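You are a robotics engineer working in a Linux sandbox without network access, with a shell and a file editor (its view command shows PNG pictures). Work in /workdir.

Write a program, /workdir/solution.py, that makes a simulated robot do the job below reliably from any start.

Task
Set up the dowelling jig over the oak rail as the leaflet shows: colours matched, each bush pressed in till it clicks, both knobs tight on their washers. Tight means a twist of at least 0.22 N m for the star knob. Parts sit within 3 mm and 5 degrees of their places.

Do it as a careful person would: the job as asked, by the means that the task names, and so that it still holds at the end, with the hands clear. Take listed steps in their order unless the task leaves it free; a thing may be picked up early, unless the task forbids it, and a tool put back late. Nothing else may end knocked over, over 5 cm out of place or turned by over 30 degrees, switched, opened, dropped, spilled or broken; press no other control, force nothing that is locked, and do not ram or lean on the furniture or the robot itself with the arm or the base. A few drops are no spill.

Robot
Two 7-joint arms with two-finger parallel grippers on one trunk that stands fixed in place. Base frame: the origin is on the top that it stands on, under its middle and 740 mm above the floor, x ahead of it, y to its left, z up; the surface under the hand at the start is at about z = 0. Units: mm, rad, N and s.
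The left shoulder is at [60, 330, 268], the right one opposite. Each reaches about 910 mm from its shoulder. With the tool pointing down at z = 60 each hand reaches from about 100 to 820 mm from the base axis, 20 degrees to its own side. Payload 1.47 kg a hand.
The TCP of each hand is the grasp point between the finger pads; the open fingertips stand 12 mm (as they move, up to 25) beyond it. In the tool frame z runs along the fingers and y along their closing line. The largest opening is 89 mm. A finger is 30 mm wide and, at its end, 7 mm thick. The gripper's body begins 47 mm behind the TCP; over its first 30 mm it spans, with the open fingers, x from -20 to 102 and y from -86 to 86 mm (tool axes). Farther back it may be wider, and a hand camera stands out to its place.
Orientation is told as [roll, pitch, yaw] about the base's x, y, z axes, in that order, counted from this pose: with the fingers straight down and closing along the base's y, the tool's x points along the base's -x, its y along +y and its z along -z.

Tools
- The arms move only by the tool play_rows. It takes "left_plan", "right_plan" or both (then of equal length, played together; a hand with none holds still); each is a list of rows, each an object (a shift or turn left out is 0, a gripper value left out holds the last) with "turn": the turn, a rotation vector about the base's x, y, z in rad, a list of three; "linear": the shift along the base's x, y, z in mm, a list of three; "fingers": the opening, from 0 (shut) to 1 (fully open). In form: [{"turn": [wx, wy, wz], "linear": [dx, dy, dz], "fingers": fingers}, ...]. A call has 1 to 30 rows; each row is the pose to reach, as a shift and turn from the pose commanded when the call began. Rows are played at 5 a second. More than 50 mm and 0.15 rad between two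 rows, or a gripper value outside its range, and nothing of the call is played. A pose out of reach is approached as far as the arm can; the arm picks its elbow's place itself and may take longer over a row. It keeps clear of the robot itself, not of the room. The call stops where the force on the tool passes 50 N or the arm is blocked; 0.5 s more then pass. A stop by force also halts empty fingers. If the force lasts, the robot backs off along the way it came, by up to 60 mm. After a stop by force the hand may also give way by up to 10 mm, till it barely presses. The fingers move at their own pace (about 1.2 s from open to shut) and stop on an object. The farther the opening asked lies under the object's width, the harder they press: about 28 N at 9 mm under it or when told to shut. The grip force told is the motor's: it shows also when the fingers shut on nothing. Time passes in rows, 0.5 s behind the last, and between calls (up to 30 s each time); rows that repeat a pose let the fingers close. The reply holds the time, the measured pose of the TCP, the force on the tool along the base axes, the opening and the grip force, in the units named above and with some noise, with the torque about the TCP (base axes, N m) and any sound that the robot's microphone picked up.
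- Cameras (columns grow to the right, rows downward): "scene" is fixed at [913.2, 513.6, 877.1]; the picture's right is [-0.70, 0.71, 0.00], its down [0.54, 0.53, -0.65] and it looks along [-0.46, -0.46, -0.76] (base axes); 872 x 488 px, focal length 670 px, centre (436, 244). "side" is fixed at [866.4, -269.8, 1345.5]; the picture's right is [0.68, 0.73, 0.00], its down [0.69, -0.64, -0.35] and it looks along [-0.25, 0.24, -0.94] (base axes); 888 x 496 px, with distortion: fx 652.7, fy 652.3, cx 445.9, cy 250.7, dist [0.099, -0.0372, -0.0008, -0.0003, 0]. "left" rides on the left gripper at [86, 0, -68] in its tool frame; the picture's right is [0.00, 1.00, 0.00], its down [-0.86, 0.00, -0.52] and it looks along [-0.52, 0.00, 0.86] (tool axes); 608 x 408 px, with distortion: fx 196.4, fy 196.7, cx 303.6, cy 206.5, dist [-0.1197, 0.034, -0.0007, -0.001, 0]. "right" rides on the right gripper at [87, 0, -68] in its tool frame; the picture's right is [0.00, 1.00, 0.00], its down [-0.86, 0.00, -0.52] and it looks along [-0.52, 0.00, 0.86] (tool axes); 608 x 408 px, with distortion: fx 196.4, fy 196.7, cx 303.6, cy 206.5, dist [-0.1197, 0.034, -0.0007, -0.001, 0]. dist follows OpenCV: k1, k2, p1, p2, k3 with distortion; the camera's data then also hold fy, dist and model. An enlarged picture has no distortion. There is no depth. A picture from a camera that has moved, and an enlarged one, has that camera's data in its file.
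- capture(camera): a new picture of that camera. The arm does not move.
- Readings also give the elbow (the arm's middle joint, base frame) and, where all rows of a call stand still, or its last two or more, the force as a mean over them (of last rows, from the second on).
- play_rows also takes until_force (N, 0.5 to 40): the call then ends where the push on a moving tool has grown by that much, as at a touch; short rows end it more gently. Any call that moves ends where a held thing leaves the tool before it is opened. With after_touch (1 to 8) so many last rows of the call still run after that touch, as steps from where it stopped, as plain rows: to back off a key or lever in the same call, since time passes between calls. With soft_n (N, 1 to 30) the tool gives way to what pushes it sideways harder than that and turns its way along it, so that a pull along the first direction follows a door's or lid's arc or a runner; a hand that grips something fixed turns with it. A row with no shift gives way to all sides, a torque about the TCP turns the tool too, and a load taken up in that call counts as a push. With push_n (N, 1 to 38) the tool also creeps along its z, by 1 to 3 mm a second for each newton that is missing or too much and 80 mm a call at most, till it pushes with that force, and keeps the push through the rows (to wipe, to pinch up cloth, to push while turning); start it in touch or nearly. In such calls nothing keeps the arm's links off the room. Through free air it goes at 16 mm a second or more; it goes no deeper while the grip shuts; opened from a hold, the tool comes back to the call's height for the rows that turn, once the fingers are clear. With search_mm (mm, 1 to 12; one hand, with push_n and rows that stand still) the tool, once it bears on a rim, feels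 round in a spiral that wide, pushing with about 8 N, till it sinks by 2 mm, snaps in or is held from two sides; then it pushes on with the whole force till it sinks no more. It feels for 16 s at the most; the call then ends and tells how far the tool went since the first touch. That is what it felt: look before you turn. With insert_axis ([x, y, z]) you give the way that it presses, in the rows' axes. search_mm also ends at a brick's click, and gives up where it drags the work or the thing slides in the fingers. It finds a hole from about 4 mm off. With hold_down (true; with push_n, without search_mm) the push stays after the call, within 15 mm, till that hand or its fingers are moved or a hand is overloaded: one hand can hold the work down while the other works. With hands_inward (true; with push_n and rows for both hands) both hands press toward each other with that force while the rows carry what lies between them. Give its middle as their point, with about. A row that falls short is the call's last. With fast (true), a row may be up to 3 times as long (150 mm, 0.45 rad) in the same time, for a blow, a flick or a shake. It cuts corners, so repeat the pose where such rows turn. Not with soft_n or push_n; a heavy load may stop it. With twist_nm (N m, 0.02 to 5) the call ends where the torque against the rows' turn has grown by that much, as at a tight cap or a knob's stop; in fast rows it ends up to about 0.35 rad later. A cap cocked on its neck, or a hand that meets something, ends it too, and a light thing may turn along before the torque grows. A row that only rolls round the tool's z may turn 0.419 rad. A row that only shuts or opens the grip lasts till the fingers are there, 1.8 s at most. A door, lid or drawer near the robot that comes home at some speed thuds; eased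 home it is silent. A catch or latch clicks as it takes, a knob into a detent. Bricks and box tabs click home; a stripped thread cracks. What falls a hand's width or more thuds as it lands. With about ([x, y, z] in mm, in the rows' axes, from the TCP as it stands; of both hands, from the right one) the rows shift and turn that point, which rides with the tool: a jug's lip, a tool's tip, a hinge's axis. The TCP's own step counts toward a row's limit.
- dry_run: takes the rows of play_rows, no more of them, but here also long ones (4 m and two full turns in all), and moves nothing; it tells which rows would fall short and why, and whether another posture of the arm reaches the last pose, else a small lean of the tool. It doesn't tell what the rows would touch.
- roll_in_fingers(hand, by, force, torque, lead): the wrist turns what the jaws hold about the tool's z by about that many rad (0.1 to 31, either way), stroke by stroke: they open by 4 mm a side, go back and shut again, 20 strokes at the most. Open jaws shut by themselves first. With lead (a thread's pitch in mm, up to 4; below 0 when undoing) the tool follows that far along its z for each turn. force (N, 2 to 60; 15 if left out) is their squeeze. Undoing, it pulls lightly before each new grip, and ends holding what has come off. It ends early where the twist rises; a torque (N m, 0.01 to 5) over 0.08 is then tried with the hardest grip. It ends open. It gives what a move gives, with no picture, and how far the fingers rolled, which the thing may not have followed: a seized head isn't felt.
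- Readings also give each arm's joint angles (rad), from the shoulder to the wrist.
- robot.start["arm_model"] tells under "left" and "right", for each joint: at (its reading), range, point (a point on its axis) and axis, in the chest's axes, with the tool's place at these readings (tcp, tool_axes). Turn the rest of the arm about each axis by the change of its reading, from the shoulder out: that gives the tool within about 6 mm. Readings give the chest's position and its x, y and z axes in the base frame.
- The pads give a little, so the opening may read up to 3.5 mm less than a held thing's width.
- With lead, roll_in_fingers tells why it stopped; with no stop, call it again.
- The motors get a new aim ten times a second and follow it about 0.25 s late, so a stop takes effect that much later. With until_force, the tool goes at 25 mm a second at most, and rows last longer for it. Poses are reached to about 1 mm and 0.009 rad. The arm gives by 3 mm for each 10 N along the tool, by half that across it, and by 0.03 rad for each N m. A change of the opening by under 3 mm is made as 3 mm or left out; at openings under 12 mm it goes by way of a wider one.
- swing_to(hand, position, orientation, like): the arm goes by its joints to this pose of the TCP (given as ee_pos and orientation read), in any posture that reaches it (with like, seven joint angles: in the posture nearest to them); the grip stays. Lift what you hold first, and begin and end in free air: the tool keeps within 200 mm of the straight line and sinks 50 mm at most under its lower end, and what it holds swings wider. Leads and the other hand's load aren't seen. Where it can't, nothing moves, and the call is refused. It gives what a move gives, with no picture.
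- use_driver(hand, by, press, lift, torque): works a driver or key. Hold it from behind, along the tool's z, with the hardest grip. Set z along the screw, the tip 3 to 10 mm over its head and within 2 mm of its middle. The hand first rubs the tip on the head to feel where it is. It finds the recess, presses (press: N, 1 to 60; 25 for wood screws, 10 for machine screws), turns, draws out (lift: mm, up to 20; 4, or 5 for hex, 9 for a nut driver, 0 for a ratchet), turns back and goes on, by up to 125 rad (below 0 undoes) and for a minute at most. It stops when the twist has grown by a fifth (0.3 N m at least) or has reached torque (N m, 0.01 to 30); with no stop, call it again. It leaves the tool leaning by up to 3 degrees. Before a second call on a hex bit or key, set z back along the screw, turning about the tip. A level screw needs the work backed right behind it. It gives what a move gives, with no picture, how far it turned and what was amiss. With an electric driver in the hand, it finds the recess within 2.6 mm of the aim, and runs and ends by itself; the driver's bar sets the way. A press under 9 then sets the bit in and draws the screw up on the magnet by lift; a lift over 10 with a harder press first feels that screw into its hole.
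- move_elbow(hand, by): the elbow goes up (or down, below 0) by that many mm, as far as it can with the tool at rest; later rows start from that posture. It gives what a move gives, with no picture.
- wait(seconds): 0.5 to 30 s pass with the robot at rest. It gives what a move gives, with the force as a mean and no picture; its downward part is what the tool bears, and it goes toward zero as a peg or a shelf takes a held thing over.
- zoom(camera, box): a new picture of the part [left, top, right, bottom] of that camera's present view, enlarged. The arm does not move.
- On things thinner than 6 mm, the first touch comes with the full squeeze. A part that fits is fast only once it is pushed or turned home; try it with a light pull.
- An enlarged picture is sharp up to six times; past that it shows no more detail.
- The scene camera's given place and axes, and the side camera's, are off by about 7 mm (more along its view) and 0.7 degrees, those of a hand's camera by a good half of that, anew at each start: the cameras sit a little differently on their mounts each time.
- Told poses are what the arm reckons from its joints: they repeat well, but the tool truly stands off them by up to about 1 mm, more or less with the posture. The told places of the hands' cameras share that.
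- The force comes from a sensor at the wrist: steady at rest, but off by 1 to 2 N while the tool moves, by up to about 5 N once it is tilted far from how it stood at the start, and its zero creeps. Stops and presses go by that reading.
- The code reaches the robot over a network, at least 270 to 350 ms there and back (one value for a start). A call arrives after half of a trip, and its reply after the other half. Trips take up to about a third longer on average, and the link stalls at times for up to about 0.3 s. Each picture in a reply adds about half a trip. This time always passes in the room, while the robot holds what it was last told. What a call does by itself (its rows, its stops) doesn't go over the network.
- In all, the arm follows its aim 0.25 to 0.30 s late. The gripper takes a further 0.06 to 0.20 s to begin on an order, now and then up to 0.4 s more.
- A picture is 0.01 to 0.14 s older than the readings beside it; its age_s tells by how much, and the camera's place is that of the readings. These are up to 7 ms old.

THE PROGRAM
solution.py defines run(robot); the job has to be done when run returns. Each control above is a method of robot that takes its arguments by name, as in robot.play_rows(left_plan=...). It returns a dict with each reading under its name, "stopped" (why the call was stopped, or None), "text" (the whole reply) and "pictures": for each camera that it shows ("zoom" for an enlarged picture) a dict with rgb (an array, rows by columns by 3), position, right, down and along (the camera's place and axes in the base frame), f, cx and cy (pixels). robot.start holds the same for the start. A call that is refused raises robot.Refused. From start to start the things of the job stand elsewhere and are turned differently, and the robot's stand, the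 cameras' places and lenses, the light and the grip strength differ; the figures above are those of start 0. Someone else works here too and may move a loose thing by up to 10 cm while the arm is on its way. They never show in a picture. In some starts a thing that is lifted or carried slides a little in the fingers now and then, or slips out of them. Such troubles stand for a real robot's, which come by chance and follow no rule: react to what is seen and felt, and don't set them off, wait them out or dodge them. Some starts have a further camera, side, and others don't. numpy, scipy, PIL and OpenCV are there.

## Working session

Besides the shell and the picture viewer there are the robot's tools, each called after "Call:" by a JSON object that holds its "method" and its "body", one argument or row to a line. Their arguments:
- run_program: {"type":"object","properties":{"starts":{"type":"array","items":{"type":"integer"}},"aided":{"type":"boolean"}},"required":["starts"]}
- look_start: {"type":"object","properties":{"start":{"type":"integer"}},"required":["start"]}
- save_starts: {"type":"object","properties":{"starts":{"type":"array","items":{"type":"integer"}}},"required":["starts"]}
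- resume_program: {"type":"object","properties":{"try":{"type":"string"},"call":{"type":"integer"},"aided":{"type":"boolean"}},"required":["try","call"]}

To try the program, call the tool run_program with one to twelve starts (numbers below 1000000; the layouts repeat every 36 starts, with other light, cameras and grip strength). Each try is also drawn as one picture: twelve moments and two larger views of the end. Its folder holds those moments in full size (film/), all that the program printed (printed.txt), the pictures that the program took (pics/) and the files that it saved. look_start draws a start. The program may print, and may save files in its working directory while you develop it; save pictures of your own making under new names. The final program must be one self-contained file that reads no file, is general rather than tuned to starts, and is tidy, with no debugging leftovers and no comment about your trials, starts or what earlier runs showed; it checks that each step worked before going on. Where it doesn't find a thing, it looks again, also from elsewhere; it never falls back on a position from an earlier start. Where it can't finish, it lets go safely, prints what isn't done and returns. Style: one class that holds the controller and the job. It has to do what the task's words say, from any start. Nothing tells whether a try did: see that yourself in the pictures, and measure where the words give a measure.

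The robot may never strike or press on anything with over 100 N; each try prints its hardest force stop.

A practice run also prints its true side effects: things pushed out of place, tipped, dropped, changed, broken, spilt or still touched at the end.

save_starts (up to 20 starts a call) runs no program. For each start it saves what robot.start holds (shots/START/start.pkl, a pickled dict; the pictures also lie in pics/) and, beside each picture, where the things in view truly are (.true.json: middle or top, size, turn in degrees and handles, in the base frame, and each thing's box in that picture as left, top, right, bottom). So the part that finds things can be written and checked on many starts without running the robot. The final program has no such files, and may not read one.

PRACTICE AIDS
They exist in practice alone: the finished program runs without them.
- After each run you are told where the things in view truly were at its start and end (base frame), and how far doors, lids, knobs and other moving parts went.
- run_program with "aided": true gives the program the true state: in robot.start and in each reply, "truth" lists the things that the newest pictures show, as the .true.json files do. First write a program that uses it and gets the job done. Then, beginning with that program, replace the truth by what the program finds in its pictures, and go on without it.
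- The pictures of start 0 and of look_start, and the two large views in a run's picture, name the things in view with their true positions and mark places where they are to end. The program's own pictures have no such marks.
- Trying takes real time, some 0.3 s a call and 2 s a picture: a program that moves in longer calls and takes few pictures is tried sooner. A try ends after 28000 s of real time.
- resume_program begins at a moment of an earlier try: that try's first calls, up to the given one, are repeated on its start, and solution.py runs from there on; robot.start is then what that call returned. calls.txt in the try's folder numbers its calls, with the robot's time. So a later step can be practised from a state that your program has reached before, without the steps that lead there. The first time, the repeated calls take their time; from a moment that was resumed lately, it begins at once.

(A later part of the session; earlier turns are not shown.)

```bash
cd /workdir && ls && wc -l dev/p*.py
```

```text
__pycache__
build.sh
dev
exp.sh
m.png
m0.png
m1.png
m2.png
mont.py
pics
runs
shots
solution.py
start0
summ.py
tr.sh
  506 dev/p1_geom.py
  168 dev/p2_models.py
  332 dev/p3_motion.py
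  270 dev/p4_seeing.py
  196 dev/p5_planning.py
  322 dev/p6_job.py
    4 dev/p9_run.py
 1798 total
```

```bash
cd /workdir && cat dev/p2_models.py dev/p3_motion.py
```

```text
# ------------------------------------------------------------------ models
# A solid without paint only hides things and stands in the way; a flat one is
# only a mark to be seen. Round parts have their origin in the middle of the
# piece that the fingers take, with z up when they stand the right way.

COLOURS = ("red", "yellow", "blue")
PLATE_TOP, RAIL_TOP, BAR_TOP, STUD_TOP = 12.0, 36.0, 48.0, 66.0
STUD_X, BUSH_X, THREAD_PITCH = 118.0, dict(zip(COLOURS, (-50.0, 0.0, 50.0))), 1.25
BORE = dict(zip(COLOURS, (3.6, 4.6, 5.6)))
SHANK = dict(zip(COLOURS, (6.0, 7.0, 8.0)))


def label(colour, y, z):
    return box(colour, (BUSH_X[colour] - 16.8, BUSH_X[colour] + 16.8), y, (z, z))


def bush_model(colour):
    return [cylinder(colour, 12.8, (-6, 6)), cylinder("steel", SHANK[colour], (-17, -6)),
            cylinder("dark", BORE[colour], (6, 6)), cylinder("dark", BORE[colour] - 0.5, (-17, -17))]


LEAFLET_FACE = pose((0, -96.5, 0), turn(-0.52 * X))
MODELS = {
    "bed": [box("plate", (-139.8, 139.8), (-54.8, 54.8), (0, 11.3)),
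            box("frame", (-102.3, 102.3), (-34.7, 34.7), (PLATE_TOP, 19.2)),
            *[label(c, (-52, -38), PLATE_TOP) for c in COLOURS],
            *[cylinder(None, 4, (PLATE_TOP, STUD_TOP - 0.5), (x, 0)) for x in (-STUD_X, STUD_X)],
            *[cylinder("edge", 3, (STUD_TOP, STUD_TOP), (x, 0)) for x in (-STUD_X, STUD_X)]],
    "board": [box("wood", (-94.8, 94.8), (-89.6, 89.6), (0, 9)),
              box(None, (-85, 85), (-77, -43), (9, 22)),
              box("edge", (-84.8, 84.8), (-76.8, -43), (22, 22)),
              *[cylinder(None, 3, (9, 21), (x, y)) for x in (-45, 45) for y in (-3, 58)]],
    "tray": [box("steel", (-140, 140), (-75, 75), (0, 9)),
             *[box("wood", (x - 6, x + 6), (15, 65), (9, 17)) for x in (-85, 85)]],
    "leaflet": [box("paper", (-210, 210), (0, 3), (0, 303), LEAFLET_FACE, margin=10),
                box(None, (-210, 210), (-96.5, 96.5), (0, 4), margin=3),
                box(None, (-135, 135), (-10, 65), (0, 145))],
    "rail": [box("wood", (-90, 90), (-22.5, 22.5), (-12, 12))],
    "bar": [box("bright", (-134, 134), (-20, 20), (-6, 6)),
            *[label(c, (-19.5, -13.6), 6) for c in COLOURS],
            *[cylinder("edge", SHANK[c] + 0.4, (6, 6), (BUSH_X[c], 0)) for c in COLOURS],
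            *[cylinder("edge", 4.4, (6, 6), (x, 0)) for x in (-STUD_X, STUD_X)]],
    "washer": [cylinder("brass", 12.95, (-3, 3)),
               *[cylinder("edge", 4.2, (z, z)) for z in (-3, 3)]],
    "knob": [cylinder("dark", 15.7, (-6.2, 6.2)), cylinder("dark", 9.5, (-22.2, -6.2)),
             *[cylinder("dark", 5.1, (-6.2, 6.2), 15.4 * turn(k * np.pi / 3 * Z)[:2, 0]) for k in range(6)]],
    **{c: bush_model(c) for c in COLOURS},
}
PARTS = ("rail", "bar", *COLOURS, "washer 1", "washer 2", "knob 1", "knob 2")
SYMMETRY = {"rail": 2, "bar": 1, "knob": 6}
LEAN_AT_HOME = {"rail": 0.8, "bar": 0.8, "washer": 0.55, "knob": 0.8, **dict.fromkeys(COLOURS, 1.06)}
# Heights over a part's place: at which it enters it, is let go, and counts as put in.
ENTRY = {"rail": 7.5, "bar": 30.0, "washer": 18.0, "knob": 12.0, **dict.fromkeys(COLOURS, 11.0)}
LET_GO = {"rail": 0.0, "bar": 0.0, "washer": 2.0, "knob": 6.0, **dict.fromkeys(COLOURS, 2.0)}
PUT_IN = {"rail": 2.8, "bar": 2.8, "washer": 4.0, "knob": 9.5, **dict.fromkeys(COLOURS, 4.5)}
KNOB_FLATS, KNOB_CLEAR = 36.9, 53.0     # openings that hold a knob, and that pass round its lobes
TIGHTENING = 0.4            # the twist (N m) that a knob has to hold, well over the 0.22 asked for
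THREAD_RUN = 7.3            # how far a knob goes down from its first thread to its washer
STEEPEST = 1.1              # the tool's greatest tilt
PLATES = ("plate", "bright")    # paints of boxes whose sides are too dark to show: their top face is the outline
RIVALS = {"brass": ("yellow",), "dark": ("frame",), "steel": ("plate", "bright", "frame"), "bright": ("plate", "frame")}
TRUNK = [cylinder(None, 48, (0, 60)), box(None, (-90, 60), (-32, 32), (60, 125)),
         cylinder(None, 26, (0, 1200), (-5, 0))]
TALLEST = 275.0             # nothing on the bench stands higher
FULL_OPENING = 88.7
ARM_GIVE = 0.3              # mm for each newton along the tool
HOVER = 70.0                # the hand comes to a part, and leaves it, straight from so far above
STRETCHED_ELBOW = 0.66      # the fourth joint's reading just short of a straight arm
WIDE = (6, 5, 4, 3, 2, 1.5, 1, 0.6, 0.4)    # how far a fit reaches for edges, round by round
NARROW = (3, 2.2, 1.5, 1, 0.6, 0.4, 0.3)
JOINT_WEIGHTS = np.array([1.5, 1.5, 1.0, 1.2, 0.7, 0.7, 0.35])


def finger_tip(opening):
    """How far the finger tips stand beyond the TCP: the linkage swings them out as they shut."""
    return float(np.sqrt(53 ** 2 - (opening / 2 - 10) ** 2) - 28.4)


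def hand_model(opening):
    """The fingers, their linkage and the gripper's body, in the tool frame."""
    tip, y = finger_tip(opening), opening / 2
    solids = []
    for s in (-1, 1):
        solids += [box("dark", (-15, 15), (s * (y + 0.3), s * (y + 7.6)), (tip - 36.3, tip)),
                   box("dark", (-7.7, 7.7), (s * (y + 6), s * (y + 14.1)), (tip - 45, tip - 10.9)),
                   box(None, (-17, 17), (s * (y + 2), s * (y + 24)), (tip - 70, tip - 36)),
                   box(None, (-7, 7), (s * (y + 2), s * (0.72 * y + 55)), (tip - 100, tip - 54))]
    camera = pose((91, 0, -82), turn(-0.54 * Y))
    return solids + [box(None, (-23, 30), (-52, 52), (-90, -47)), box(None, (-34, 37), (-52, 52), (-150, -90)),
                     box(None, (-56, -33), (-18, 18), (-119, -79)),
                     box(None, (-13, 13), (-13, 13), (-13, 13), camera, lens=True),
                     box(None, (-70, -12), (-5, 5), (-6, 6), pose((91, 0, -83), turn(-0.6 * Y)), lens=True),
                     box(None, (-9, 9), (30, 52), (-173, -155)), cylinder(None, 38, (-290, -150))]


@functools.cache
def hand_points(opening, fine):
    """Points on the hand and the room that each needs: little at work, more on the way."""
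    points, margins = [], []
    for s in hand_model(opening)[:-1 if fine else None]:
        points.append(surface(s, (5.2 if s["paint"] else 22) if fine else 40))
        margins.append(np.full(len(points[-1]), (1.3 if s["paint"] else 6) if fine else 20))
    return np.vstack(points), np.concatenate(margins)


def headroom(tools, opening):
    """The room that the hand has over the bench at each pose."""
    points, margins = hand_points(round(opening), True)
    return (tools[:, 2, :3] @ points.T + tools[:, 2, 3:] - margins).min(1)


def kind(name):
    return name.split()[0]


def is_round(name):
    return bool(MODELS[kind(name)][0]["round"])


def spun(T, count):
    """A pose, turned about its own z in so many equal steps."""
    return np.array([T @ pose(R=turn(2 * np.pi * k / count * Z)) for k in range(count)])


def home(name):
    """Where a part belongs, in the bed's frame."""
    if name in COLOURS:
        return pose((BUSH_X[name], 0, BAR_TOP + 6))
    stud = STUD_X if name.endswith("1") else -STUD_X
    return pose({"rail": (0, 0, RAIL_TOP - 12), "bar": (0, 0, BAR_TOP - 6), "washer": (stud, 0, BAR_TOP + 3),
                 "knob": (stud, 0, BAR_TOP + 6 + 22.2)}[kind(name)])


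def toppled(name, T):
    """How a round part lies on the bench once it has fallen on its side."""
    R = align(T[:3, 2], unit(T[:3, 2] * (1, 1, 0))) @ T[:3, :3]
    if kind(name) == "knob":
        R = R @ turn(wrapped(heading(R[2, :2]) - np.pi / 6, np.pi / 3) * Z)
    return pose((*T[:2, 3], -lowest(MODELS[kind(name)], pose(R=R))), R)


@functools.cache
def grips(part):
    """The ways to take a part: (cost, lean, width, holds), with the holds as (cost, tool pose on the part)."""
    _, half_width, half_height = MODELS[part][0]["half"]
    if is_round(part):
        sides = [(0, KNOB_FLATS, 0), (np.pi / 6, 41, 0.8)] if part == "knob" else [(0, 2 * half_width, 0)]
        leans, offsets, patch_x = np.arange(-165, 181, 15), (0, -3, 3, -6, 6, -10, 10), [0]
    else:
        sides = [(0, 2 * half_width, 0), (np.pi, 2 * half_width, 0)]
        leans, offsets, patch_x = np.arange(-45, 46, 15), (0, -20, 20, -40, 40), np.arange(-80, 81, 2)
    patch = np.array(list(itertools.product(patch_x, [0], np.linspace(-half_height, half_height, 25))))
    found = []
    for (spin, width, extra), lean in itertools.product(sides, np.radians(leans)):
        R, tip, holds = turn(spin * Z) @ turn(lean * Y) @ DOWN, finger_tip(width), []
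        for offset, beyond in itertools.product(offsets, (10, 7, 5.5, 4.2, 3, 1.6, 0, -2, -4, -6, -9)):
            aside = R[:, 0] if is_round(part) else X
            grip = pose(offset * aside - (tip - beyond) * R[:, 2], R)
            x, _, z = apply(inverse(grip), patch).T
            covered = ((np.abs(x) < 14) & (z < tip - 0.5)).sum() / (25 if is_round(part) else 25 * 14)
            centred = offset == 0 or lean != 0 or not is_round(part)
            if centred and covered > (0.42 if is_round(part) else 0.22):
                holds.append((2 * (1 - min(covered, 1)) + 0.03 * abs(offset) + 0.01 * abs(beyond - 7), grip))
        found.append((extra + 0.3 * min(abs(lean), np.pi - abs(lean)), abs(lean), width,
                      sorted(holds, key=lambda hold: hold[0])))
    return sorted(found, key=lambda family: family[0])


class JigSetter:
    """The controller of both arms and the job that they do."""

    def __init__(self, robot):
        self.robot = robot
        self.state = dict(robot.start)
        self.random = np.random.default_rng(0)
        self.arms = {hand: self.read_arm(hand) for hand in HANDS}
        self.rest = {hand: self.rest_posture(hand) for hand in HANDS}
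        self.mount = {hand: np.eye(4) for hand in HANDS}
        self.lens = {hand: self.read_lens(hand) for hand in HANDS}
        self.calibrated = set()
        self.active = None                  # the hand that is not at rest
        self.things = {}                    # name -> pose, for all that lies loose
        self.held = dict.fromkeys(HANDS)    # (name, pose in the tool frame) of what a hand holds
        self.done = []                      # the parts that are in their places
        self.bench = None                   # map of the bench top
        self.bare = None                    # map of where nothing lies on it
        self.unseen = {}                    # name -> where a glance has failed to see a thing
        self.surveys = 0
        self.clicks = 0                     # heard since the work on the present part began
        self.faults = []

    # ------------------------------------------------------------ readings

    def call(self, control, **arguments):
        reply = getattr(self.robot, control)(**arguments)
        self.state.update({key: value for key, value in reply.items() if key != "pictures"})
        self.clicks += any(sound in str(reply.get("heard")) for sound in ("snap", "click"))
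        return reply

    def tool(self, hand):
        R = Rotation.from_euler("xyz", self.state[f"{hand}_orientation"]).as_matrix()
        return pose(self.state[f"{hand}_ee_pos"], R @ DOWN)

    def joints(self, hand):
        return np.array(self.state[f"{hand}_joint angles"], float)

    def opening(self, hand):
        return float(self.state[f"{hand}_opening"])

    def force(self, hand):
        return np.array(self.state[f"{hand}_force"], float)

    def twist(self, hand):
        """The torque that resists a clockwise turn of the upright tool."""
        return float(self.state[f"{hand}_wrist_torque"][2])

    # ---------------------------------------------------------- kinematics

    def read_arm(self, hand):
        """An arm's joint twists, and balls that cover its links, at its first readings."""
        model = self.state["arm_model"][hand]
        chest = pose(self.state["chest position"], np.array(self.state["chest axes"]).T)
        points, axes = apply(chest, model["point"]), np.array(model["axis"]) @ chest[:3, :3].T
        twists = np.zeros((7, 4, 4))
        for twist, point, axis in zip(twists, points, unit(axes)):
            twist[:3, :3] = np.cross(np.eye(3), axis)
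            twist[:3, 3] = np.cross(point, axis)
        tool = chest @ pose(model["tcp"], Rotation.from_matrix(np.array(model["tool_axes"]).T).as_matrix())
        shoulder, elbow, wrist = points[0], points[3], points[4]
        side = -np.sign(shoulder[1])
        upper, fore = unit(points[2] - shoulder), axes[4] * np.sign(axes[4] @ (wrist - elbow))
        balls = [(0, shoulder - z * Z, 63) for z in (0, 60, 120, 180, 240)]
        balls += [(2, shoulder + along * upper + side * out * axes[1], 57)
                  for along, out in ((0, 60), (70, 55), (130, 15), (190, 0), (250, 0))]
        balls += [(3, elbow + out * axes[3], 57) for out in (-55, 0, 55)]
        balls += [(4, wrist - back * fore, 55) for back in (320, 250)]
        balls += [(5, wrist - back * fore - side * out * axes[5], 47)
                  for back, out in ((175, 15), (115, 45), (55, 58), (0, 58), (0, 0))]
        balls += [(6, (wrist + apply(tool, -230 * Z)) / 2, 47)]
        link, centres, radii = (np.array(column) for column in zip(*balls))
        low, high = np.array(model["range"]).T + [[0.1], [-0.1]]
        low[3] = max(low[3], STRETCHED_ELBOW)
        return dict(at=np.array(model["at"]), low=low, high=high, twists=twists, points=points, axes=axes,
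                    tool=tool, link=link, centres=np.c_[centres, np.ones(len(centres))], radii=radii)

    def links(self, hand, Q):
        """The displacement of the base and of each link, for each posture in Q."""
        arm = self.arms[hand]
        a = (Q - arm["at"])[..., None, None]
        turns = np.eye(4) + np.sin(a) * arm["twists"] + (1 - np.cos(a)) * (arm["twists"] @ arm["twists"])
        chain = [np.broadcast_to(np.eye(4), (len(Q), 4, 4))]
        for j in range(7):
            chain.append(chain[-1] @ turns[:, j])
        return np.stack(chain, 1)

    def tools(self, hand, Q):
        return self.links(hand, Q)[:, 7] @ self.arms[hand]["tool"]

    def balls(self, hand, links):
        arm = self.arms[hand]
        return (links[:, arm["link"], :3] @ arm["centres"][..., None])[..., 0]

    def solve(self, hand, targets, seeds):
        """Postures near the seeds that reach the target poses, and which of them do."""
        arm, Q, rounds = self.arms[hand], np.array(seeds, float), 26
        for i in range(rounds + 1):
            links = self.links(hand, Q)
            tool = links[:, 7] @ arm["tool"]
            error = np.c_[(targets[:, :3, 3] - tool[:, :3, 3]) / 300,
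                          turn_vector(targets[:, :3, :3] @ tool[:, :3, :3].transpose(0, 2, 1))]
            if i == rounds:
                break
            axes = (links[:, :7, :3, :3] @ arm["axes"][..., None])[..., 0]
            points = (links[:, :7, :3, :3] @ arm["points"][..., None])[..., 0] + links[:, :7, :3, 3]
            J = np.concatenate([np.cross(axes, tool[:, None, :3, 3] - points) / 300, axes], 2)
            pull = np.zeros_like(Q)
            if i < rounds - 6:
                pull[:, 2] = 0.5 * (seeds[:, 2] - Q[:, 2])
            rest = error - (pull[:, None] @ J)[:, 0]
            damping = (0.02 if i < rounds - 10 else 0.001) * np.eye(6)
            step = pull + (J @ np.linalg.solve(J.transpose(0, 2, 1) @ J + damping, rest[..., None]))[..., 0]
            Q += step / np.maximum(1, np.abs(step[:, :6]).max(1, keepdims=True) / 0.5)
            Q[:, :6] = np.clip(Q[:, :6], arm["low"][:6], arm["high"][:6])
        Q[:, 6] = wrapped(Q[:, 6])
        return Q, (np.linalg.norm(error, axis=1) < 0.004) & (np.abs(Q[:, 6]) < arm["high"][6])

    def seeds(self, hand, targets, swivel=0.0, roll=0.0):
        """Rough elbow-up postures for the target poses."""
        arm = self.arms[hand]
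        wrist = targets[:, :3, 3] - 250 * targets[:, :3, 2] - arm["points"][0]
        far = np.clip(np.linalg.norm(wrist, axis=1), 200, 680)
        Q = np.zeros((len(targets), 7))
        Q[:, 0] = np.arctan2(wrist[:, 1], wrist[:, 0]) * np.sign(arm["axes"][0][2])
        Q[:, 1], Q[:, 2], Q[:, 3], Q[:, 4] = far / 350 - 1.2, swivel, 3.5 - far / 290, roll
        Q[:, 5] = (np.pi - Q[:, 3] - Q[:, 1]) * (1 if abs(roll) < 2 else -1)
        twist = turn_vector(self.tools(hand, Q)[:, :3, :3].transpose(0, 2, 1) @ targets[:, :3, :3])[:, 2]
        Q[:, 6] = twist * np.sign(arm["axes"][6] @ arm["tool"][:3, 2])
        return Q

    def rest_posture(self, hand):
        shoulder = self.arms[hand]["points"][0]
        R = turn(np.sign(shoulder[1]) * 0.95 * Z)
        target = pose(shoulder * (1, 1, 0) + R @ (290, 0, 370), R @ DOWN)[None]
        seed = self.seeds(hand, target)
        posture = self.solve(hand, target, seed)[0][0]
        posture[6] = 0.0
        return posture

    # ---------------------------------------------------------- collisions

    def model(self, name):
        """The solids of a thing; the bed's include those of the parts that are in their places."""
        extra = [s for part in self.done for s in placed(MODELS[kind(part)], home(part))] if name == "bed" else []
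        return MODELS[kind(name)] + extra

    def scene(self, skip=None):
        """The solids of the trunk and of all known things."""
        things = [placed(self.model(name), T) for name, T in self.things.items() if name != skip]
        return TRUNK + [s for solids in things for s in solids if s["half"].min() > 0.2]

    def load(self, hand):
        """The solids of what a hand holds, in its tool frame."""
        return placed(self.model(self.held[hand][0]), self.held[hand][1])[:2] if self.held[hand] else []

    def robot_solids(self, hand, posture, opening):
        links = self.links(hand, posture[None])
        balls = [ball(c, r) for c, r in zip(self.balls(hand, links)[0], self.arms[hand]["radii"])]
        return balls + placed(hand_model(opening) + self.load(hand), links[0, 7] @ self.arms[hand]["tool"])

    def columns(self):
        """The solids of the arms' fixed bases."""
        return [cylinder(None, 64, (0, 300), self.arms[hand]["points"][0][:2]) for hand in HANDS]

    def obstacles(self, hand, skip=None, resting=True):
        """What a hand has to keep clear of, with the other arm at rest or as it stands now."""
        other = HANDS[hand == "left"]
        arm = self.robot_solids(other, self.rest[other] if resting else self.joints(other), 89)
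        return self.scene(skip) + [dict(s, margin=10) for s in arm]

    def room(self, hand, Q, obstacles, points, margins):
        """The room that an arm and the given points of its tool have in each posture."""
        arm, links = self.arms[hand], self.links(hand, Q)
        tools, balls, link = links[:, 7] @ arm["tool"], self.balls(hand, links), arm["link"]
        floor = 0.0 if "leaflet" in self.things else TALLEST
        at = points @ tools[:, :3, :3].transpose(0, 2, 1) + tools[:, None, :3, 3]
        room = np.minimum(clearance(at, margins, obstacles, floor),
                          clearance(balls[:, link > 2], arm["radii"][link > 2] + 12, obstacles))
        room = np.minimum(room, np.minimum(tools[:, 0, 3] - 30, 600 - tools[:, 2, 3]))
        for own, radii, against in ((at, margins * 0 + 8, link < 5),
                                    (balls[:, link > 4], arm["radii"][link > 4], link < 3)):
            gaps = np.linalg.norm(own[:, :, None] - balls[:, None, against], axis=-1)
            room = np.minimum(room, (gaps - radii[:, None] - arm["radii"][against]).min((1, 2)))
        return room

    def swept_points(self, opening, load=None):
        """The points of a hand on its way, with those of what it carries."""
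        points, margins = hand_points(round(opening), False)
        if load:
            solids = placed(MODELS[kind(load[0])], load[1])
            extra = np.vstack([surface(s, 25) for s in solids[:2] if s["half"].min() > 0.2])
            points, margins = np.vstack([points, extra]), np.r_[margins, np.full(len(extra), 12)]
        return points, margins

    def postures(self, hand, targets, obstacles, opening, load=None, below=None):
        """The best free posture for each target pose and its cost, infinite where there is none.

        `below` holds the poses to which the hand then has to go on in a straight line.
        """
        arm, count = self.arms[hand], len(targets)
        now = self.joints(hand) if hand == self.active else self.rest[hand]
        seeds = [np.tile(now, (count, 1))] if hand == self.active else []
        seeds += [self.seeds(hand, targets, swivel, roll)
                  for swivel, roll in ((0, 0), (0.6, -1.2), (-0.6, 1.2), (0.3, 2.5), (-0.3, -2.5))]
        Q, good = self.solve(hand, np.tile(targets, (len(seeds), 1, 1)), np.vstack(seeds))
        index = np.flatnonzero(good)
        cost = np.full(len(Q), np.inf)
        if len(index):
            P = Q[index]
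            room = self.room(hand, P, obstacles, *self.swept_points(opening, load))
            ends = P
            if below is not None:
                ends, reached = self.solve(hand, below[index % count], P)
                points, margins = hand_points(round(opening), False)
                body = points[:, 2] < -45
                room = np.minimum(room, self.room(hand, ends, obstacles, points[body], margins[body] * 0))
                room[~reached | (np.abs(ends - P).max(1) > 0.7)] = -99
            slack = np.minimum(np.minimum(P, ends) - arm["low"], arm["high"] - np.maximum(P, ends))
            cost[index] = (0.12 * np.abs((P - now) * JOINT_WEIGHTS).sum(1) + 0.25 * np.abs(P[:, 2])
                           + 0.1 * np.abs(P[:, 4]) + 0.6 * ramp(slack, 0.35, 0).sum(1) + 0.02 * (20 - room))
            cost[index[room < -4]] = np.inf
        best = cost.reshape(len(seeds), count).argmin(0) * count + np.arange(count)
        return Q[best], cost[best]

    # -------------------------------------------------------------- motion

    def route(self, hand, goal, obstacles):
        """Postures that lead from the present one to the goal through free air."""
        arm, start = self.arms[hand], self.joints(hand)
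        swept = self.swept_points(self.opening(hand), self.held[hand])
        ends = np.array([start, goal])
        least = min(0.0, self.room(hand, ends, obstacles, *swept).min()) - 2

        def free(a, b):
            steps = int(np.abs((b - a) * JOINT_WEIGHTS).sum() / 0.07) + 3
            return self.room(hand, np.linspace(a, b, steps), obstacles, *swept).min() >= least

        if free(start, goal):
            return [goal]
        seeds = np.repeat(ends, 6, 0)
        raised = self.tools(hand, seeds)
        raised[:, 2, 3] += np.tile((50, 110, 190, 110, 200, 290), 2)
        inward = (arm["points"][0] - raised[:, :3, 3])[:, :2]
        raised[:, :2, 3] += (inward - 330 * unit(inward)) * np.tile((0, 0, 0, 0.6, 0.6, 1), 2)[:, None]
        raised = self.solve(hand, raised, seeds)[0]
        for spread in (0.25, 0.6):
            share = self.random.uniform(size=(50, 1))
            extra = raised[self.random.integers(6, size=50)] * share
            extra += raised[self.random.integers(6, 12, size=50)] * (1 - share)
            extra[10:] += self.random.normal(0, spread, (40, 7))
            extra = np.clip(np.vstack([raised, extra]), arm["low"], arm["high"])
            nodes = np.vstack([ends, extra[self.room(hand, extra, obstacles, *swept) >= least + 2]])
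            lengths = np.linalg.norm((nodes[:, None] - nodes) * JOINT_WEIGHTS, axis=-1) + 0.3
            checked = set()
            while len(checked) < 250:
                before = dijkstra(lengths, indices=0, return_predecessors=True)[1]
                if before[1] < 0:
                    break
                path = [1]
                while path[-1] != 0:
                    path.append(before[path[-1]])
                for a, b in zip(path, path[1:]):
                    if (a, b) not in checked:
                        checked.add((a, b))
                        if not free(nodes[a], nodes[b]):
                            lengths[a, b] = lengths[b, a] = 0
                            break
                else:
                    return list(nodes[path[-2::-1]])
        raise RuntimeError(f"no free way for the {hand} arm")

    def swing(self, hand, posture, target=None):
        """Go to a posture by the joints, in legs so short that they are accepted and keep near a straight line."""
        line = np.linspace(self.joints(hand), posture, 13)
        tools = self.tools(hand, line)
        p, target = tools[:, :3, 3], tools[-1] if target is None else target
        stray = np.linalg.norm(np.cross(p - p[0], unit(p[-1] - p[0])), axis=1).max()
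        if stray < 140 and p[:, 2].min() > min(p[0, 2], p[-1, 2]) - 30:
            try:
                reply = self.call("swing_to", hand=hand, position=target[:3, 3].tolist(), like=posture.tolist(),
                                  orientation=Rotation.from_matrix(target[:3, :3] @ DOWN).as_euler("xyz").tolist())
                if np.linalg.norm(self.tool(hand)[:3, 3] - target[:3, 3]) > 12:
                    raise RuntimeError(f"the {hand} arm stopped short: {reply['stopped']}")
                return
            except self.robot.Refused as refusal:
                if np.abs(line[-1] - line[0]).max() < 0.25:
                    raise RuntimeError(f"the {hand} arm can't swing there: {refusal}") from None
        self.swing(hand, line[6])
        self.swing(hand, posture, target)

    def park(self, hand):
        if np.abs(self.joints(hand) - self.rest[hand]).max() > 0.25:
            for posture in self.route(hand, self.rest[hand], self.obstacles(hand, resting=False)):
                self.swing(hand, posture)

    def travel(self, hand, posture, target):
        """Bring a hand to a pose through free air, with the other one out of its way."""
        if hand != self.active:
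            self.park(HANDS[hand == "left"])
            self.active = hand
        route = self.route(hand, posture, self.obstacles(hand, resting=False))
        for via in route[:-1]:
            self.swing(hand, via)
        self.swing(hand, posture, target)

    def play(self, hand, rows, **options):
        return self.call("play_rows", **{f"{hand}_plan": rows}, **options)

    def slide(self, hand, target, step=12.0, **options):
        """Move the tool straight to a pose, by at most `step` mm a row."""
        now = self.tool(hand)
        shift, spin = target[:3, 3] - now[:3, 3], turn_vector(target[:3, :3] @ now[:3, :3].T)
        count = int(np.clip(np.ceil(max(np.linalg.norm(shift) / step, np.linalg.norm(spin) / 0.07)), 1, 30))
        rows = [{"linear": (shift * s).tolist(), "turn": (spin * s).tolist()}
                for s in np.arange(1, count + 1) / count]
        return self.play(hand, rows, **options)

    def set_fingers(self, hand, opening):
        self.play(hand, [{"fingers": float(np.clip(opening / FULL_OPENING, 0, 1))}])

    def rise(self, hand, height):
        """Lift the tool straight up, drawing it in if the arm would be too stretched."""
        target = self.tool(hand)
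        target[2, 3] = max(target[2, 3], height)
        inward = unit((self.arms[hand]["points"][0] - target[:3, 3]) * (1, 1, 0))
        tries = np.array([shifted(target, inward * d) for d in (0, 20, 40, 70)])
        good = self.solve(hand, tries, np.tile(self.joints(hand), (4, 1)))[1]
        if target[2, 3] > self.tool(hand)[2, 3] + 2:
            self.slide(hand, tries[good.argmax()], 25)
```

```bash
cd /workdir && cat dev/p5_planning.py dev/mc.py
```

```text
    # ------------------------------------------------------------ planning

    def homes(self, name):
        """The poses in which a part is let go over its place."""
        T = self.things["bed"] @ shifted(home(name), LET_GO[kind(name)] * Z)
        return spun(T, 24 if is_round(name) else SYMMETRY[name])

    def in_place(self, name, T):
        """Whether a part at this pose has been put into the named place."""
        off = inverse(self.things["bed"] @ home(name)) @ T
        upright = abs(off[2, 2]) if kind(name) in ("rail", "washer") else off[2, 2]
        aligned = is_round(name) or abs(wrapped(heading(off[:3, 0]), 2 * np.pi / SYMMETRY[name])) < 0.06
        return (aligned and np.linalg.norm(off[:2, 3]) < 4 and -5 < off[2, 3] < PUT_IN[kind(name)]
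                and upright > np.cos(0.25 if is_round(name) else 0.08))

    def resting_places(self, name, lying):
        """Poses in which a part can be put down on the bare bench, turned like any of `lying` but for their heading."""
        free, model = self.bare * self.bench, MODELS[kind(name)]
        for s in self.scene(name):
            blank(free, s, 2)
        room = CELL * cv2.distanceTransform(np.pad(free, 1), cv2.DIST_L2, 5)[1:-1, 1:-1]
        awkward = [np.abs(np.linalg.norm(GRID - self.arms[hand]["points"][0][:2], axis=-1) - 470) / 150
                   for hand in HANDS]
        tight = np.where(room > 40, 3 * ramp(room, 130, 40) + 2 * ramp(GRID[..., 0], 260, 60), np.inf)
        spots = []
        for cost in (np.maximum(*awkward), *awkward) * 3:
            cell = np.unravel_index(np.argmin(cost + tight), cost.shape)
            if np.isfinite(tight[cell]):
                spots.append(GRID[cell])
                tight[np.linalg.norm(GRID - GRID[cell], axis=-1) < 70] = np.inf
        poses = []
        for yaw, R in itertools.product(np.arange(12) * np.pi / 6, lying):
            T = pose(R=turn(yaw * Z) @ R)
            for spot in spots:
                place = shifted(T, (*spot, (1 if R[2, 2] > 0.99 else 3) - lowest(model, T)))
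                ends = apply(place, np.linspace(-1, 1, 9)[:, None] * model[0]["half"][0] * X)
                if sample(room, (ends[None, :, 1::-1] - GRID[0, 0, ::-1]) / CELL).min() > 32:
                    poses.append(place)
        return np.array(poses).reshape(-1, 4, 4)

    def hand_cost(self, name, tools, openings, give=0.0):
        """How tight and how tilted the hand is at each pose; infinite where it can't come straight down to it."""
        tilt = np.arccos(np.clip(-tools[:, 2, 2], -1, 1))
        room, scene = np.where(tilt < STEEPEST + 0.1 * give, headroom(tools, openings[0]), -99), self.scene(name)
        for opening, lift in [(o, 0) for o in openings] + [(max(openings), 12), (max(openings), 30)]:
            points, margins = hand_points(round(opening), True)
            for chunk in np.array_split(np.flatnonzero(room >= -give), len(tools) // 40 + 1):
                if len(chunk):
                    at = points @ tools[chunk, :3, :3].transpose(0, 2, 1) + tools[chunk, None, :3, 3] + lift * Z
                    room[chunk] = np.minimum(room[chunk], clearance(at, margins, scene))
        return np.where(room >= -give, 1.2 * tilt ** 2 + 0.6 * ramp(room, 5, -2), np.inf)

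    def arm_cost(self, hand, name, tools, cost, opening, load=None):
        """Add the cost of an arm's posture over each tool pose; returns the postures and the sums."""
        Q, total = np.zeros((len(tools), 7)), np.full(len(tools), np.inf)
        near = np.linalg.norm(tools[:, :3, 3] - self.arms[hand]["points"][0], axis=1) < 950
        index = np.flatnonzero(np.isfinite(cost) & near)
        if len(index):
            hovers = np.array([shifted(tool, HOVER * Z) for tool in tools[index]])
            Q[index], extra = self.postures(hand, hovers, self.obstacles(hand, name), opening, load, tools[index])
            total[index] = cost[index] + extra
        return Q, total

    def transfers(self, name, start, goals, final):
        """Ways to carry a part from a pose to one of the goals in one grip, the best first."""
        part, options, found = kind(name), [], 0
        if not is_round(name) or part == "knob":
            starts = spun(start, SYMMETRY[part])
        else:
            starts = spun(start @ pose(R=turn(heading(start[2, :2]) * Z)), 24)
        if part == "washer":
            starts = np.vstack([starts, starts @ pose(R=turn(np.pi * X))])
        for cost, lean, width, holds in grips(part):
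            if found == 4 or (final and lean > LEAN_AT_HOME[part]):
                continue
            failures = 0
            for (hold_cost, grip), gap in itertools.product(holds, (13, 7)):
                picks, places = starts @ grip, goals @ grip
                if failures == 2 or max(picks[:, 2, 2].min(), places[:, 2, 2].min()) > -np.cos(STEEPEST):
                    break
                if min(headroom(picks, width).max(), headroom(places, width).max()) < 0:
                    continue
                at_pick = self.hand_cost(name, picks, (width, width + gap))
                if not np.isfinite(at_pick).any():
                    continue
                at_place = self.hand_cost(name, places, (width, width + 7))
                if not np.isfinite(at_place).any():
                    continue
                count, load = len(options), (name, inverse(grip))
                for hand in HANDS:
                    Q, taking = self.arm_cost(hand, name, picks, at_pick, width + gap, load)
                    i = taking.argmin()
                    if np.isfinite(taking[i]):
                        putting = self.arm_cost(hand, name, places, at_place, width, load)[1]
                        total = cost + hold_cost + 0.5 * (gap < 10) + taking[i] + putting + 0.4 * (hand != self.active)
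                        options += [dict(cost=total[k], hand=hand, part=starts[i], grip=grip, posture=Q[i], width=width,
                                         gap=gap, goal=goals[k], final=final) for k in np.flatnonzero(np.isfinite(total))]
                if len(options) > count:
                    found += 1
                    break
                failures += 1
        return sorted(options, key=lambda option: option["cost"])

    def lay_downs(self, name, start, tilt):
        """Ways to carry a part to the bare bench and leave it there with the given tilt."""
        spins = (0, np.pi, -np.pi / 6, 5 * np.pi / 6)[:(4 if kind(name) == "knob" else 2) if tilt else 1]
        goals = self.resting_places(name, [turn(tilt * Y) @ turn(spin * Z) for spin in spins])
        return self.transfers(name, start, goals, False) if len(goals) else []

    def pushes(self, name):
        """Ways to push a part away from its neighbours with the shut fingers, those to the freest places first."""
        start, model, scene = self.things[name], self.model(name), self.scene(name)
        centre, corners, along = start[:3, 3], corners_of(model, start), turn(heading(start[:3, 0]) * Z) @ X
        points = np.vstack([surface(s, 6) for s in model[:2] if s["half"].min() > 0.2])
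        reach, count, options = model[0]["half"][0], 12 if is_round(name) else 4, []
        for k, far, share in itertools.product(range(count), (18, 36), (0, -0.8, 0.8)):
            if share and (is_round(name) or k % 2 == 0):
                continue
            way, aside = turn(2 * np.pi * k / count * Z) @ along, share * reach * along
            gone = far * way / (1 + 3 * share ** 2)
            path = [pose(centre + s * gone + Z, turn(s * 3 * np.cross(aside, gone) / reach ** 2) @ start[:3, :3])
                    for s in (0.3, 0.6, 1)]
            room = clearance(np.array([apply(T, points) for T in path]), np.zeros(len(points)), scene, -99)
            cell = np.rint((centre[:2] + 3 * gone[:2] - GRID[0, 0]) / CELL).astype(int)
            if room.min() < -1.5 or not self.bench[tuple(np.clip(cell, 0, np.array(self.bench.shape) - 1))]:
                continue
            spot = centre + aside + (((corners - centre) @ way).min() - 11.5) * way
            spot[2] = max(corners[:, 2].min(), 0) + 3 + finger_tip(0)
            tools = spun(pose(spot, turn((heading(way) + np.pi / 2) * Z) @ DOWN), 2)
            shift = (far + 4) * way
            free = self.hand_cost(name, tools, (0,)) + self.hand_cost(name, pose(shift) @ tools, (0,))
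            for hand in HANDS:
                Q, cost = self.arm_cost(hand, name, tools, free, 0)
                if np.isfinite(cost.min()):
                    options.append(dict(cost=cost.min() - 0.3 * room[-1], hand=hand, posture=Q[cost.argmin()],
                                        tool=tools[cost.argmin()], shift=shift, goal=shifted(path[-1], -Z)))
        return sorted(options, key=lambda option: option["cost"])

    def carriage(self, name, start):
        """A part's next move: home if one grip takes it there, else to the bench, as far upright as it gets.

        One that stands on its head is tipped so far that it falls on its side. None if there is no grip.
        """
        homes, now, fallback = self.homes(name), angle(start[:3, 2], Z), []
        for option in self.transfers(name, start, homes, True):
            return option
        tilts = [t for t in np.radians((90, 105, 120)) if t < now - 0.6] + [now] * (now > 0.6)
        for tilt in [0, *tilts] if is_round(name) else [0]:
            options, tried = self.lay_downs(name, start, tilt), []
            fallback += [o for o in options if np.linalg.norm(o["goal"][:2, 3] - start[:2, 3]) > 40][:1]
            for option in options:
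                goal = option["goal"]
                if len(tried) < 6 and all(np.linalg.norm(goal[:2, 3] - other[:2, 3]) > 1
                                          or angle(goal[:3, 2], other[:3, 2]) > 0.9 for other in tried):
                    tried.append(goal)
                    if tilt == 0 and self.transfers(name, goal, homes, True):
                        return option
                    if 0 < tilt < 2.2 and self.lay_downs(name, toppled(name, goal), 0):
                        return option
        return fallback[0] if fallback else None

    def plan(self, name):
        """A part's next move in the fingers or, where they find no grip, a push that may give them one."""
        move = self.carriage(name, self.things[name])
        if move:
            return move
        pushes = self.pushes(name)
        if not pushes:
            raise RuntimeError(f"the fingers can't get at the {name}")
        return next((push for push in pushes[:8] if self.carriage(name, push["goal"])), pushes[0])

    def strokes(self, name):
        """The best way to turn a knob: the hand, its posture above, its pose at a stroke's start, the stroke."""
        knob, options = self.things[name], []
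        grip = pose(knob[:3, 3] + (finger_tip(KNOB_FLATS) - 7) * Z, turn(heading(knob[:3, 0]) * Z) @ DOWN)
        tools = spun(grip, 24)
        free = self.hand_cost(name, tools, (KNOB_FLATS, KNOB_CLEAR), 2)
        points, margins = hand_points(round(KNOB_CLEAR), False)
        body = points[:, 2] < -45
        for hand in HANDS:
            arm, obstacles = self.arms[hand], self.obstacles(hand, name)
            roll = np.sign(arm["axes"][6] @ arm["tool"][:3, 2]) * np.pi / 12 * np.eye(7)[6]
            above, cost = self.arm_cost(hand, name, tools[::4], free[::4], KNOB_CLEAR)
            for start, posture in enumerate(self.solve(hand, tools[::4], above)[0]):
                for steps in (12, 8, 4) if np.isfinite(cost[start]) else ():
                    Q = posture + np.arange(steps + 1)[:, None] * roll
                    room = self.room(hand, Q, obstacles, points[body], 0.4 * margins[body]).min()
                    if room > -4 and abs(Q[-1, 6]) < arm["high"][6]:
                        total = (cost[start] + np.roll(free, -4 * start)[:steps + 1].max() + 12 / steps
                                 + ramp(room, 15, -4) + 0.6 * (hand != self.active))
                        options.append((total, hand, above[start], tools[4 * start], steps * np.pi / 12))
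        total, *best = min(options, key=lambda option: option[0], default=[np.inf])
        if not np.isfinite(total):
            raise RuntimeError(f"no hand has room to turn the {name}")
        return best
"""planner check on the true layouts; lying parts get a random heading"""
exec(open('/workdir/dev/off.py').read())
class Fake:
    def __init__(s,st): s.start=st
def layout(s,rng):
    st=pickle.load(open(f'shots/{s}/start.pkl','rb')); j=JigSetter(Fake(st)); seen=[]
    for f in glob.glob(f'shots/{s}/**/*.true.json',recursive=True):
        d=json.load(open(f)); d=d if isinstance(d,list) else d.get('things',d)
        for t in d:
            if t['name'] in NAMES and not any(t['name']==u['name'] and t['centre']==u['centre'] for u in seen): seen.append(t)
    for t in seen:
        n=NAMES[t['name']]; tilt=np.radians(t.get('tilt') or 0); R=turn(np.radians(t['yaw'])*Z)
        if n in('washer','knob'): n+=' 2' if n+' 1' in j.things else ' 1'
        if is_round(n): R=turn(rng.uniform(0,7)*Z)@turn(tilt*Y)@turn((np.pi/6 if 1<tilt<2 else 0)*Z)
        c=np.array(t['centre'],float)
        if n in('bar','rail') and tilt>0.03:
            sc=[x for u in seen if NAMES[u['name']]=='tray' for x in placed(MODELS['tray'],pose((*u['centre'][:2],0),turn(np.radians(u['yaw'])*Z)))]
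            P=surface(MODELS[n][0],4); Rs=[R@turn(tilt*(turn(a*Z)@X)) for a in np.arange(24)*np.pi/12]
            R=Rs[np.argmax(clearance(np.array([P@r.T+c for r in Rs]),np.zeros(len(P)),sc))]
        j.things[n]=pose(c-R@(CENTRE.get(kind(n),0)*Z),R)
    yaw=heading(j.things['leaflet'][:3,0]) if 'leaflet' in j.things else 0
    if 'leaflet' in j.things: j.things['leaflet']=level(j.things['leaflet'])
    P=np.array([T[:2,3] for T in j.things.values()])
    hull=cv2.convexHull(np.rint((np.vstack([P+d for d in((70,70),(-70,70),(70,-70),(-70,-70))])-GRID[0,0])/CELL).astype(np.int32)[:,::-1].copy())
    j.bench=cv2.fillConvexPoly(np.zeros(GRID.shape[:2],np.uint8),hull,1); j.bare=j.bench.copy()
    for x in TRUNK+j.columns(): blank(j.bench,x,16)
    return j
def chain(j,name):
    out=[]
    for _ in range(6):
        try: r=j.plan(name)
        except RuntimeError as e: return out+['FAIL']
        j.active=r['hand']; g=r['goal']; tl=angle(g[:3,2],Z)
        if 'shift' in r: out.append('PUSH'); j.things[name]=g; continue
        o=r['hand'][0].upper()+('h' if r['final'] else '%.0f'%np.degrees(tl))
        if r['cost']>3.5: o+='(%.0f)'%r['cost']
        out.append(o)
        if r['final']: return out
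        j.things[name]=toppled(name,g) if 0.5<tl<2.2 else shifted(g,-lowest(MODELS[kind(name)],g)*Z)
    return out+['LOOP']
if __name__=='__main__':
  for s in map(int,sys.argv[2:]):
    j=layout(s,np.random.default_rng(int(sys.argv[1]))); t=time.time(); line=[]
    for name in PARTS:
        if name in j.things:
            c=chain(j,name); j.things[name]=j.things['bed']@home(name)
            try:
                if kind(name)=='knob':
                    st=j.strokes(name)[3]
                    if st<3: c.append('stroke%.0f'%np.degrees(st))
            except RuntimeError: c.append('NOSTROKE')
            if len(c)>1 or len(c[0])>2: line.append(name+':'+'>'.join(c))
            del j.things[name]
        j.done.append(name)
    print(s,'%.0fs'%(time.time()-t),' '.join(line),[n for n in('leaflet','board','tray') if n not in j.things] or '',flush=True)
```

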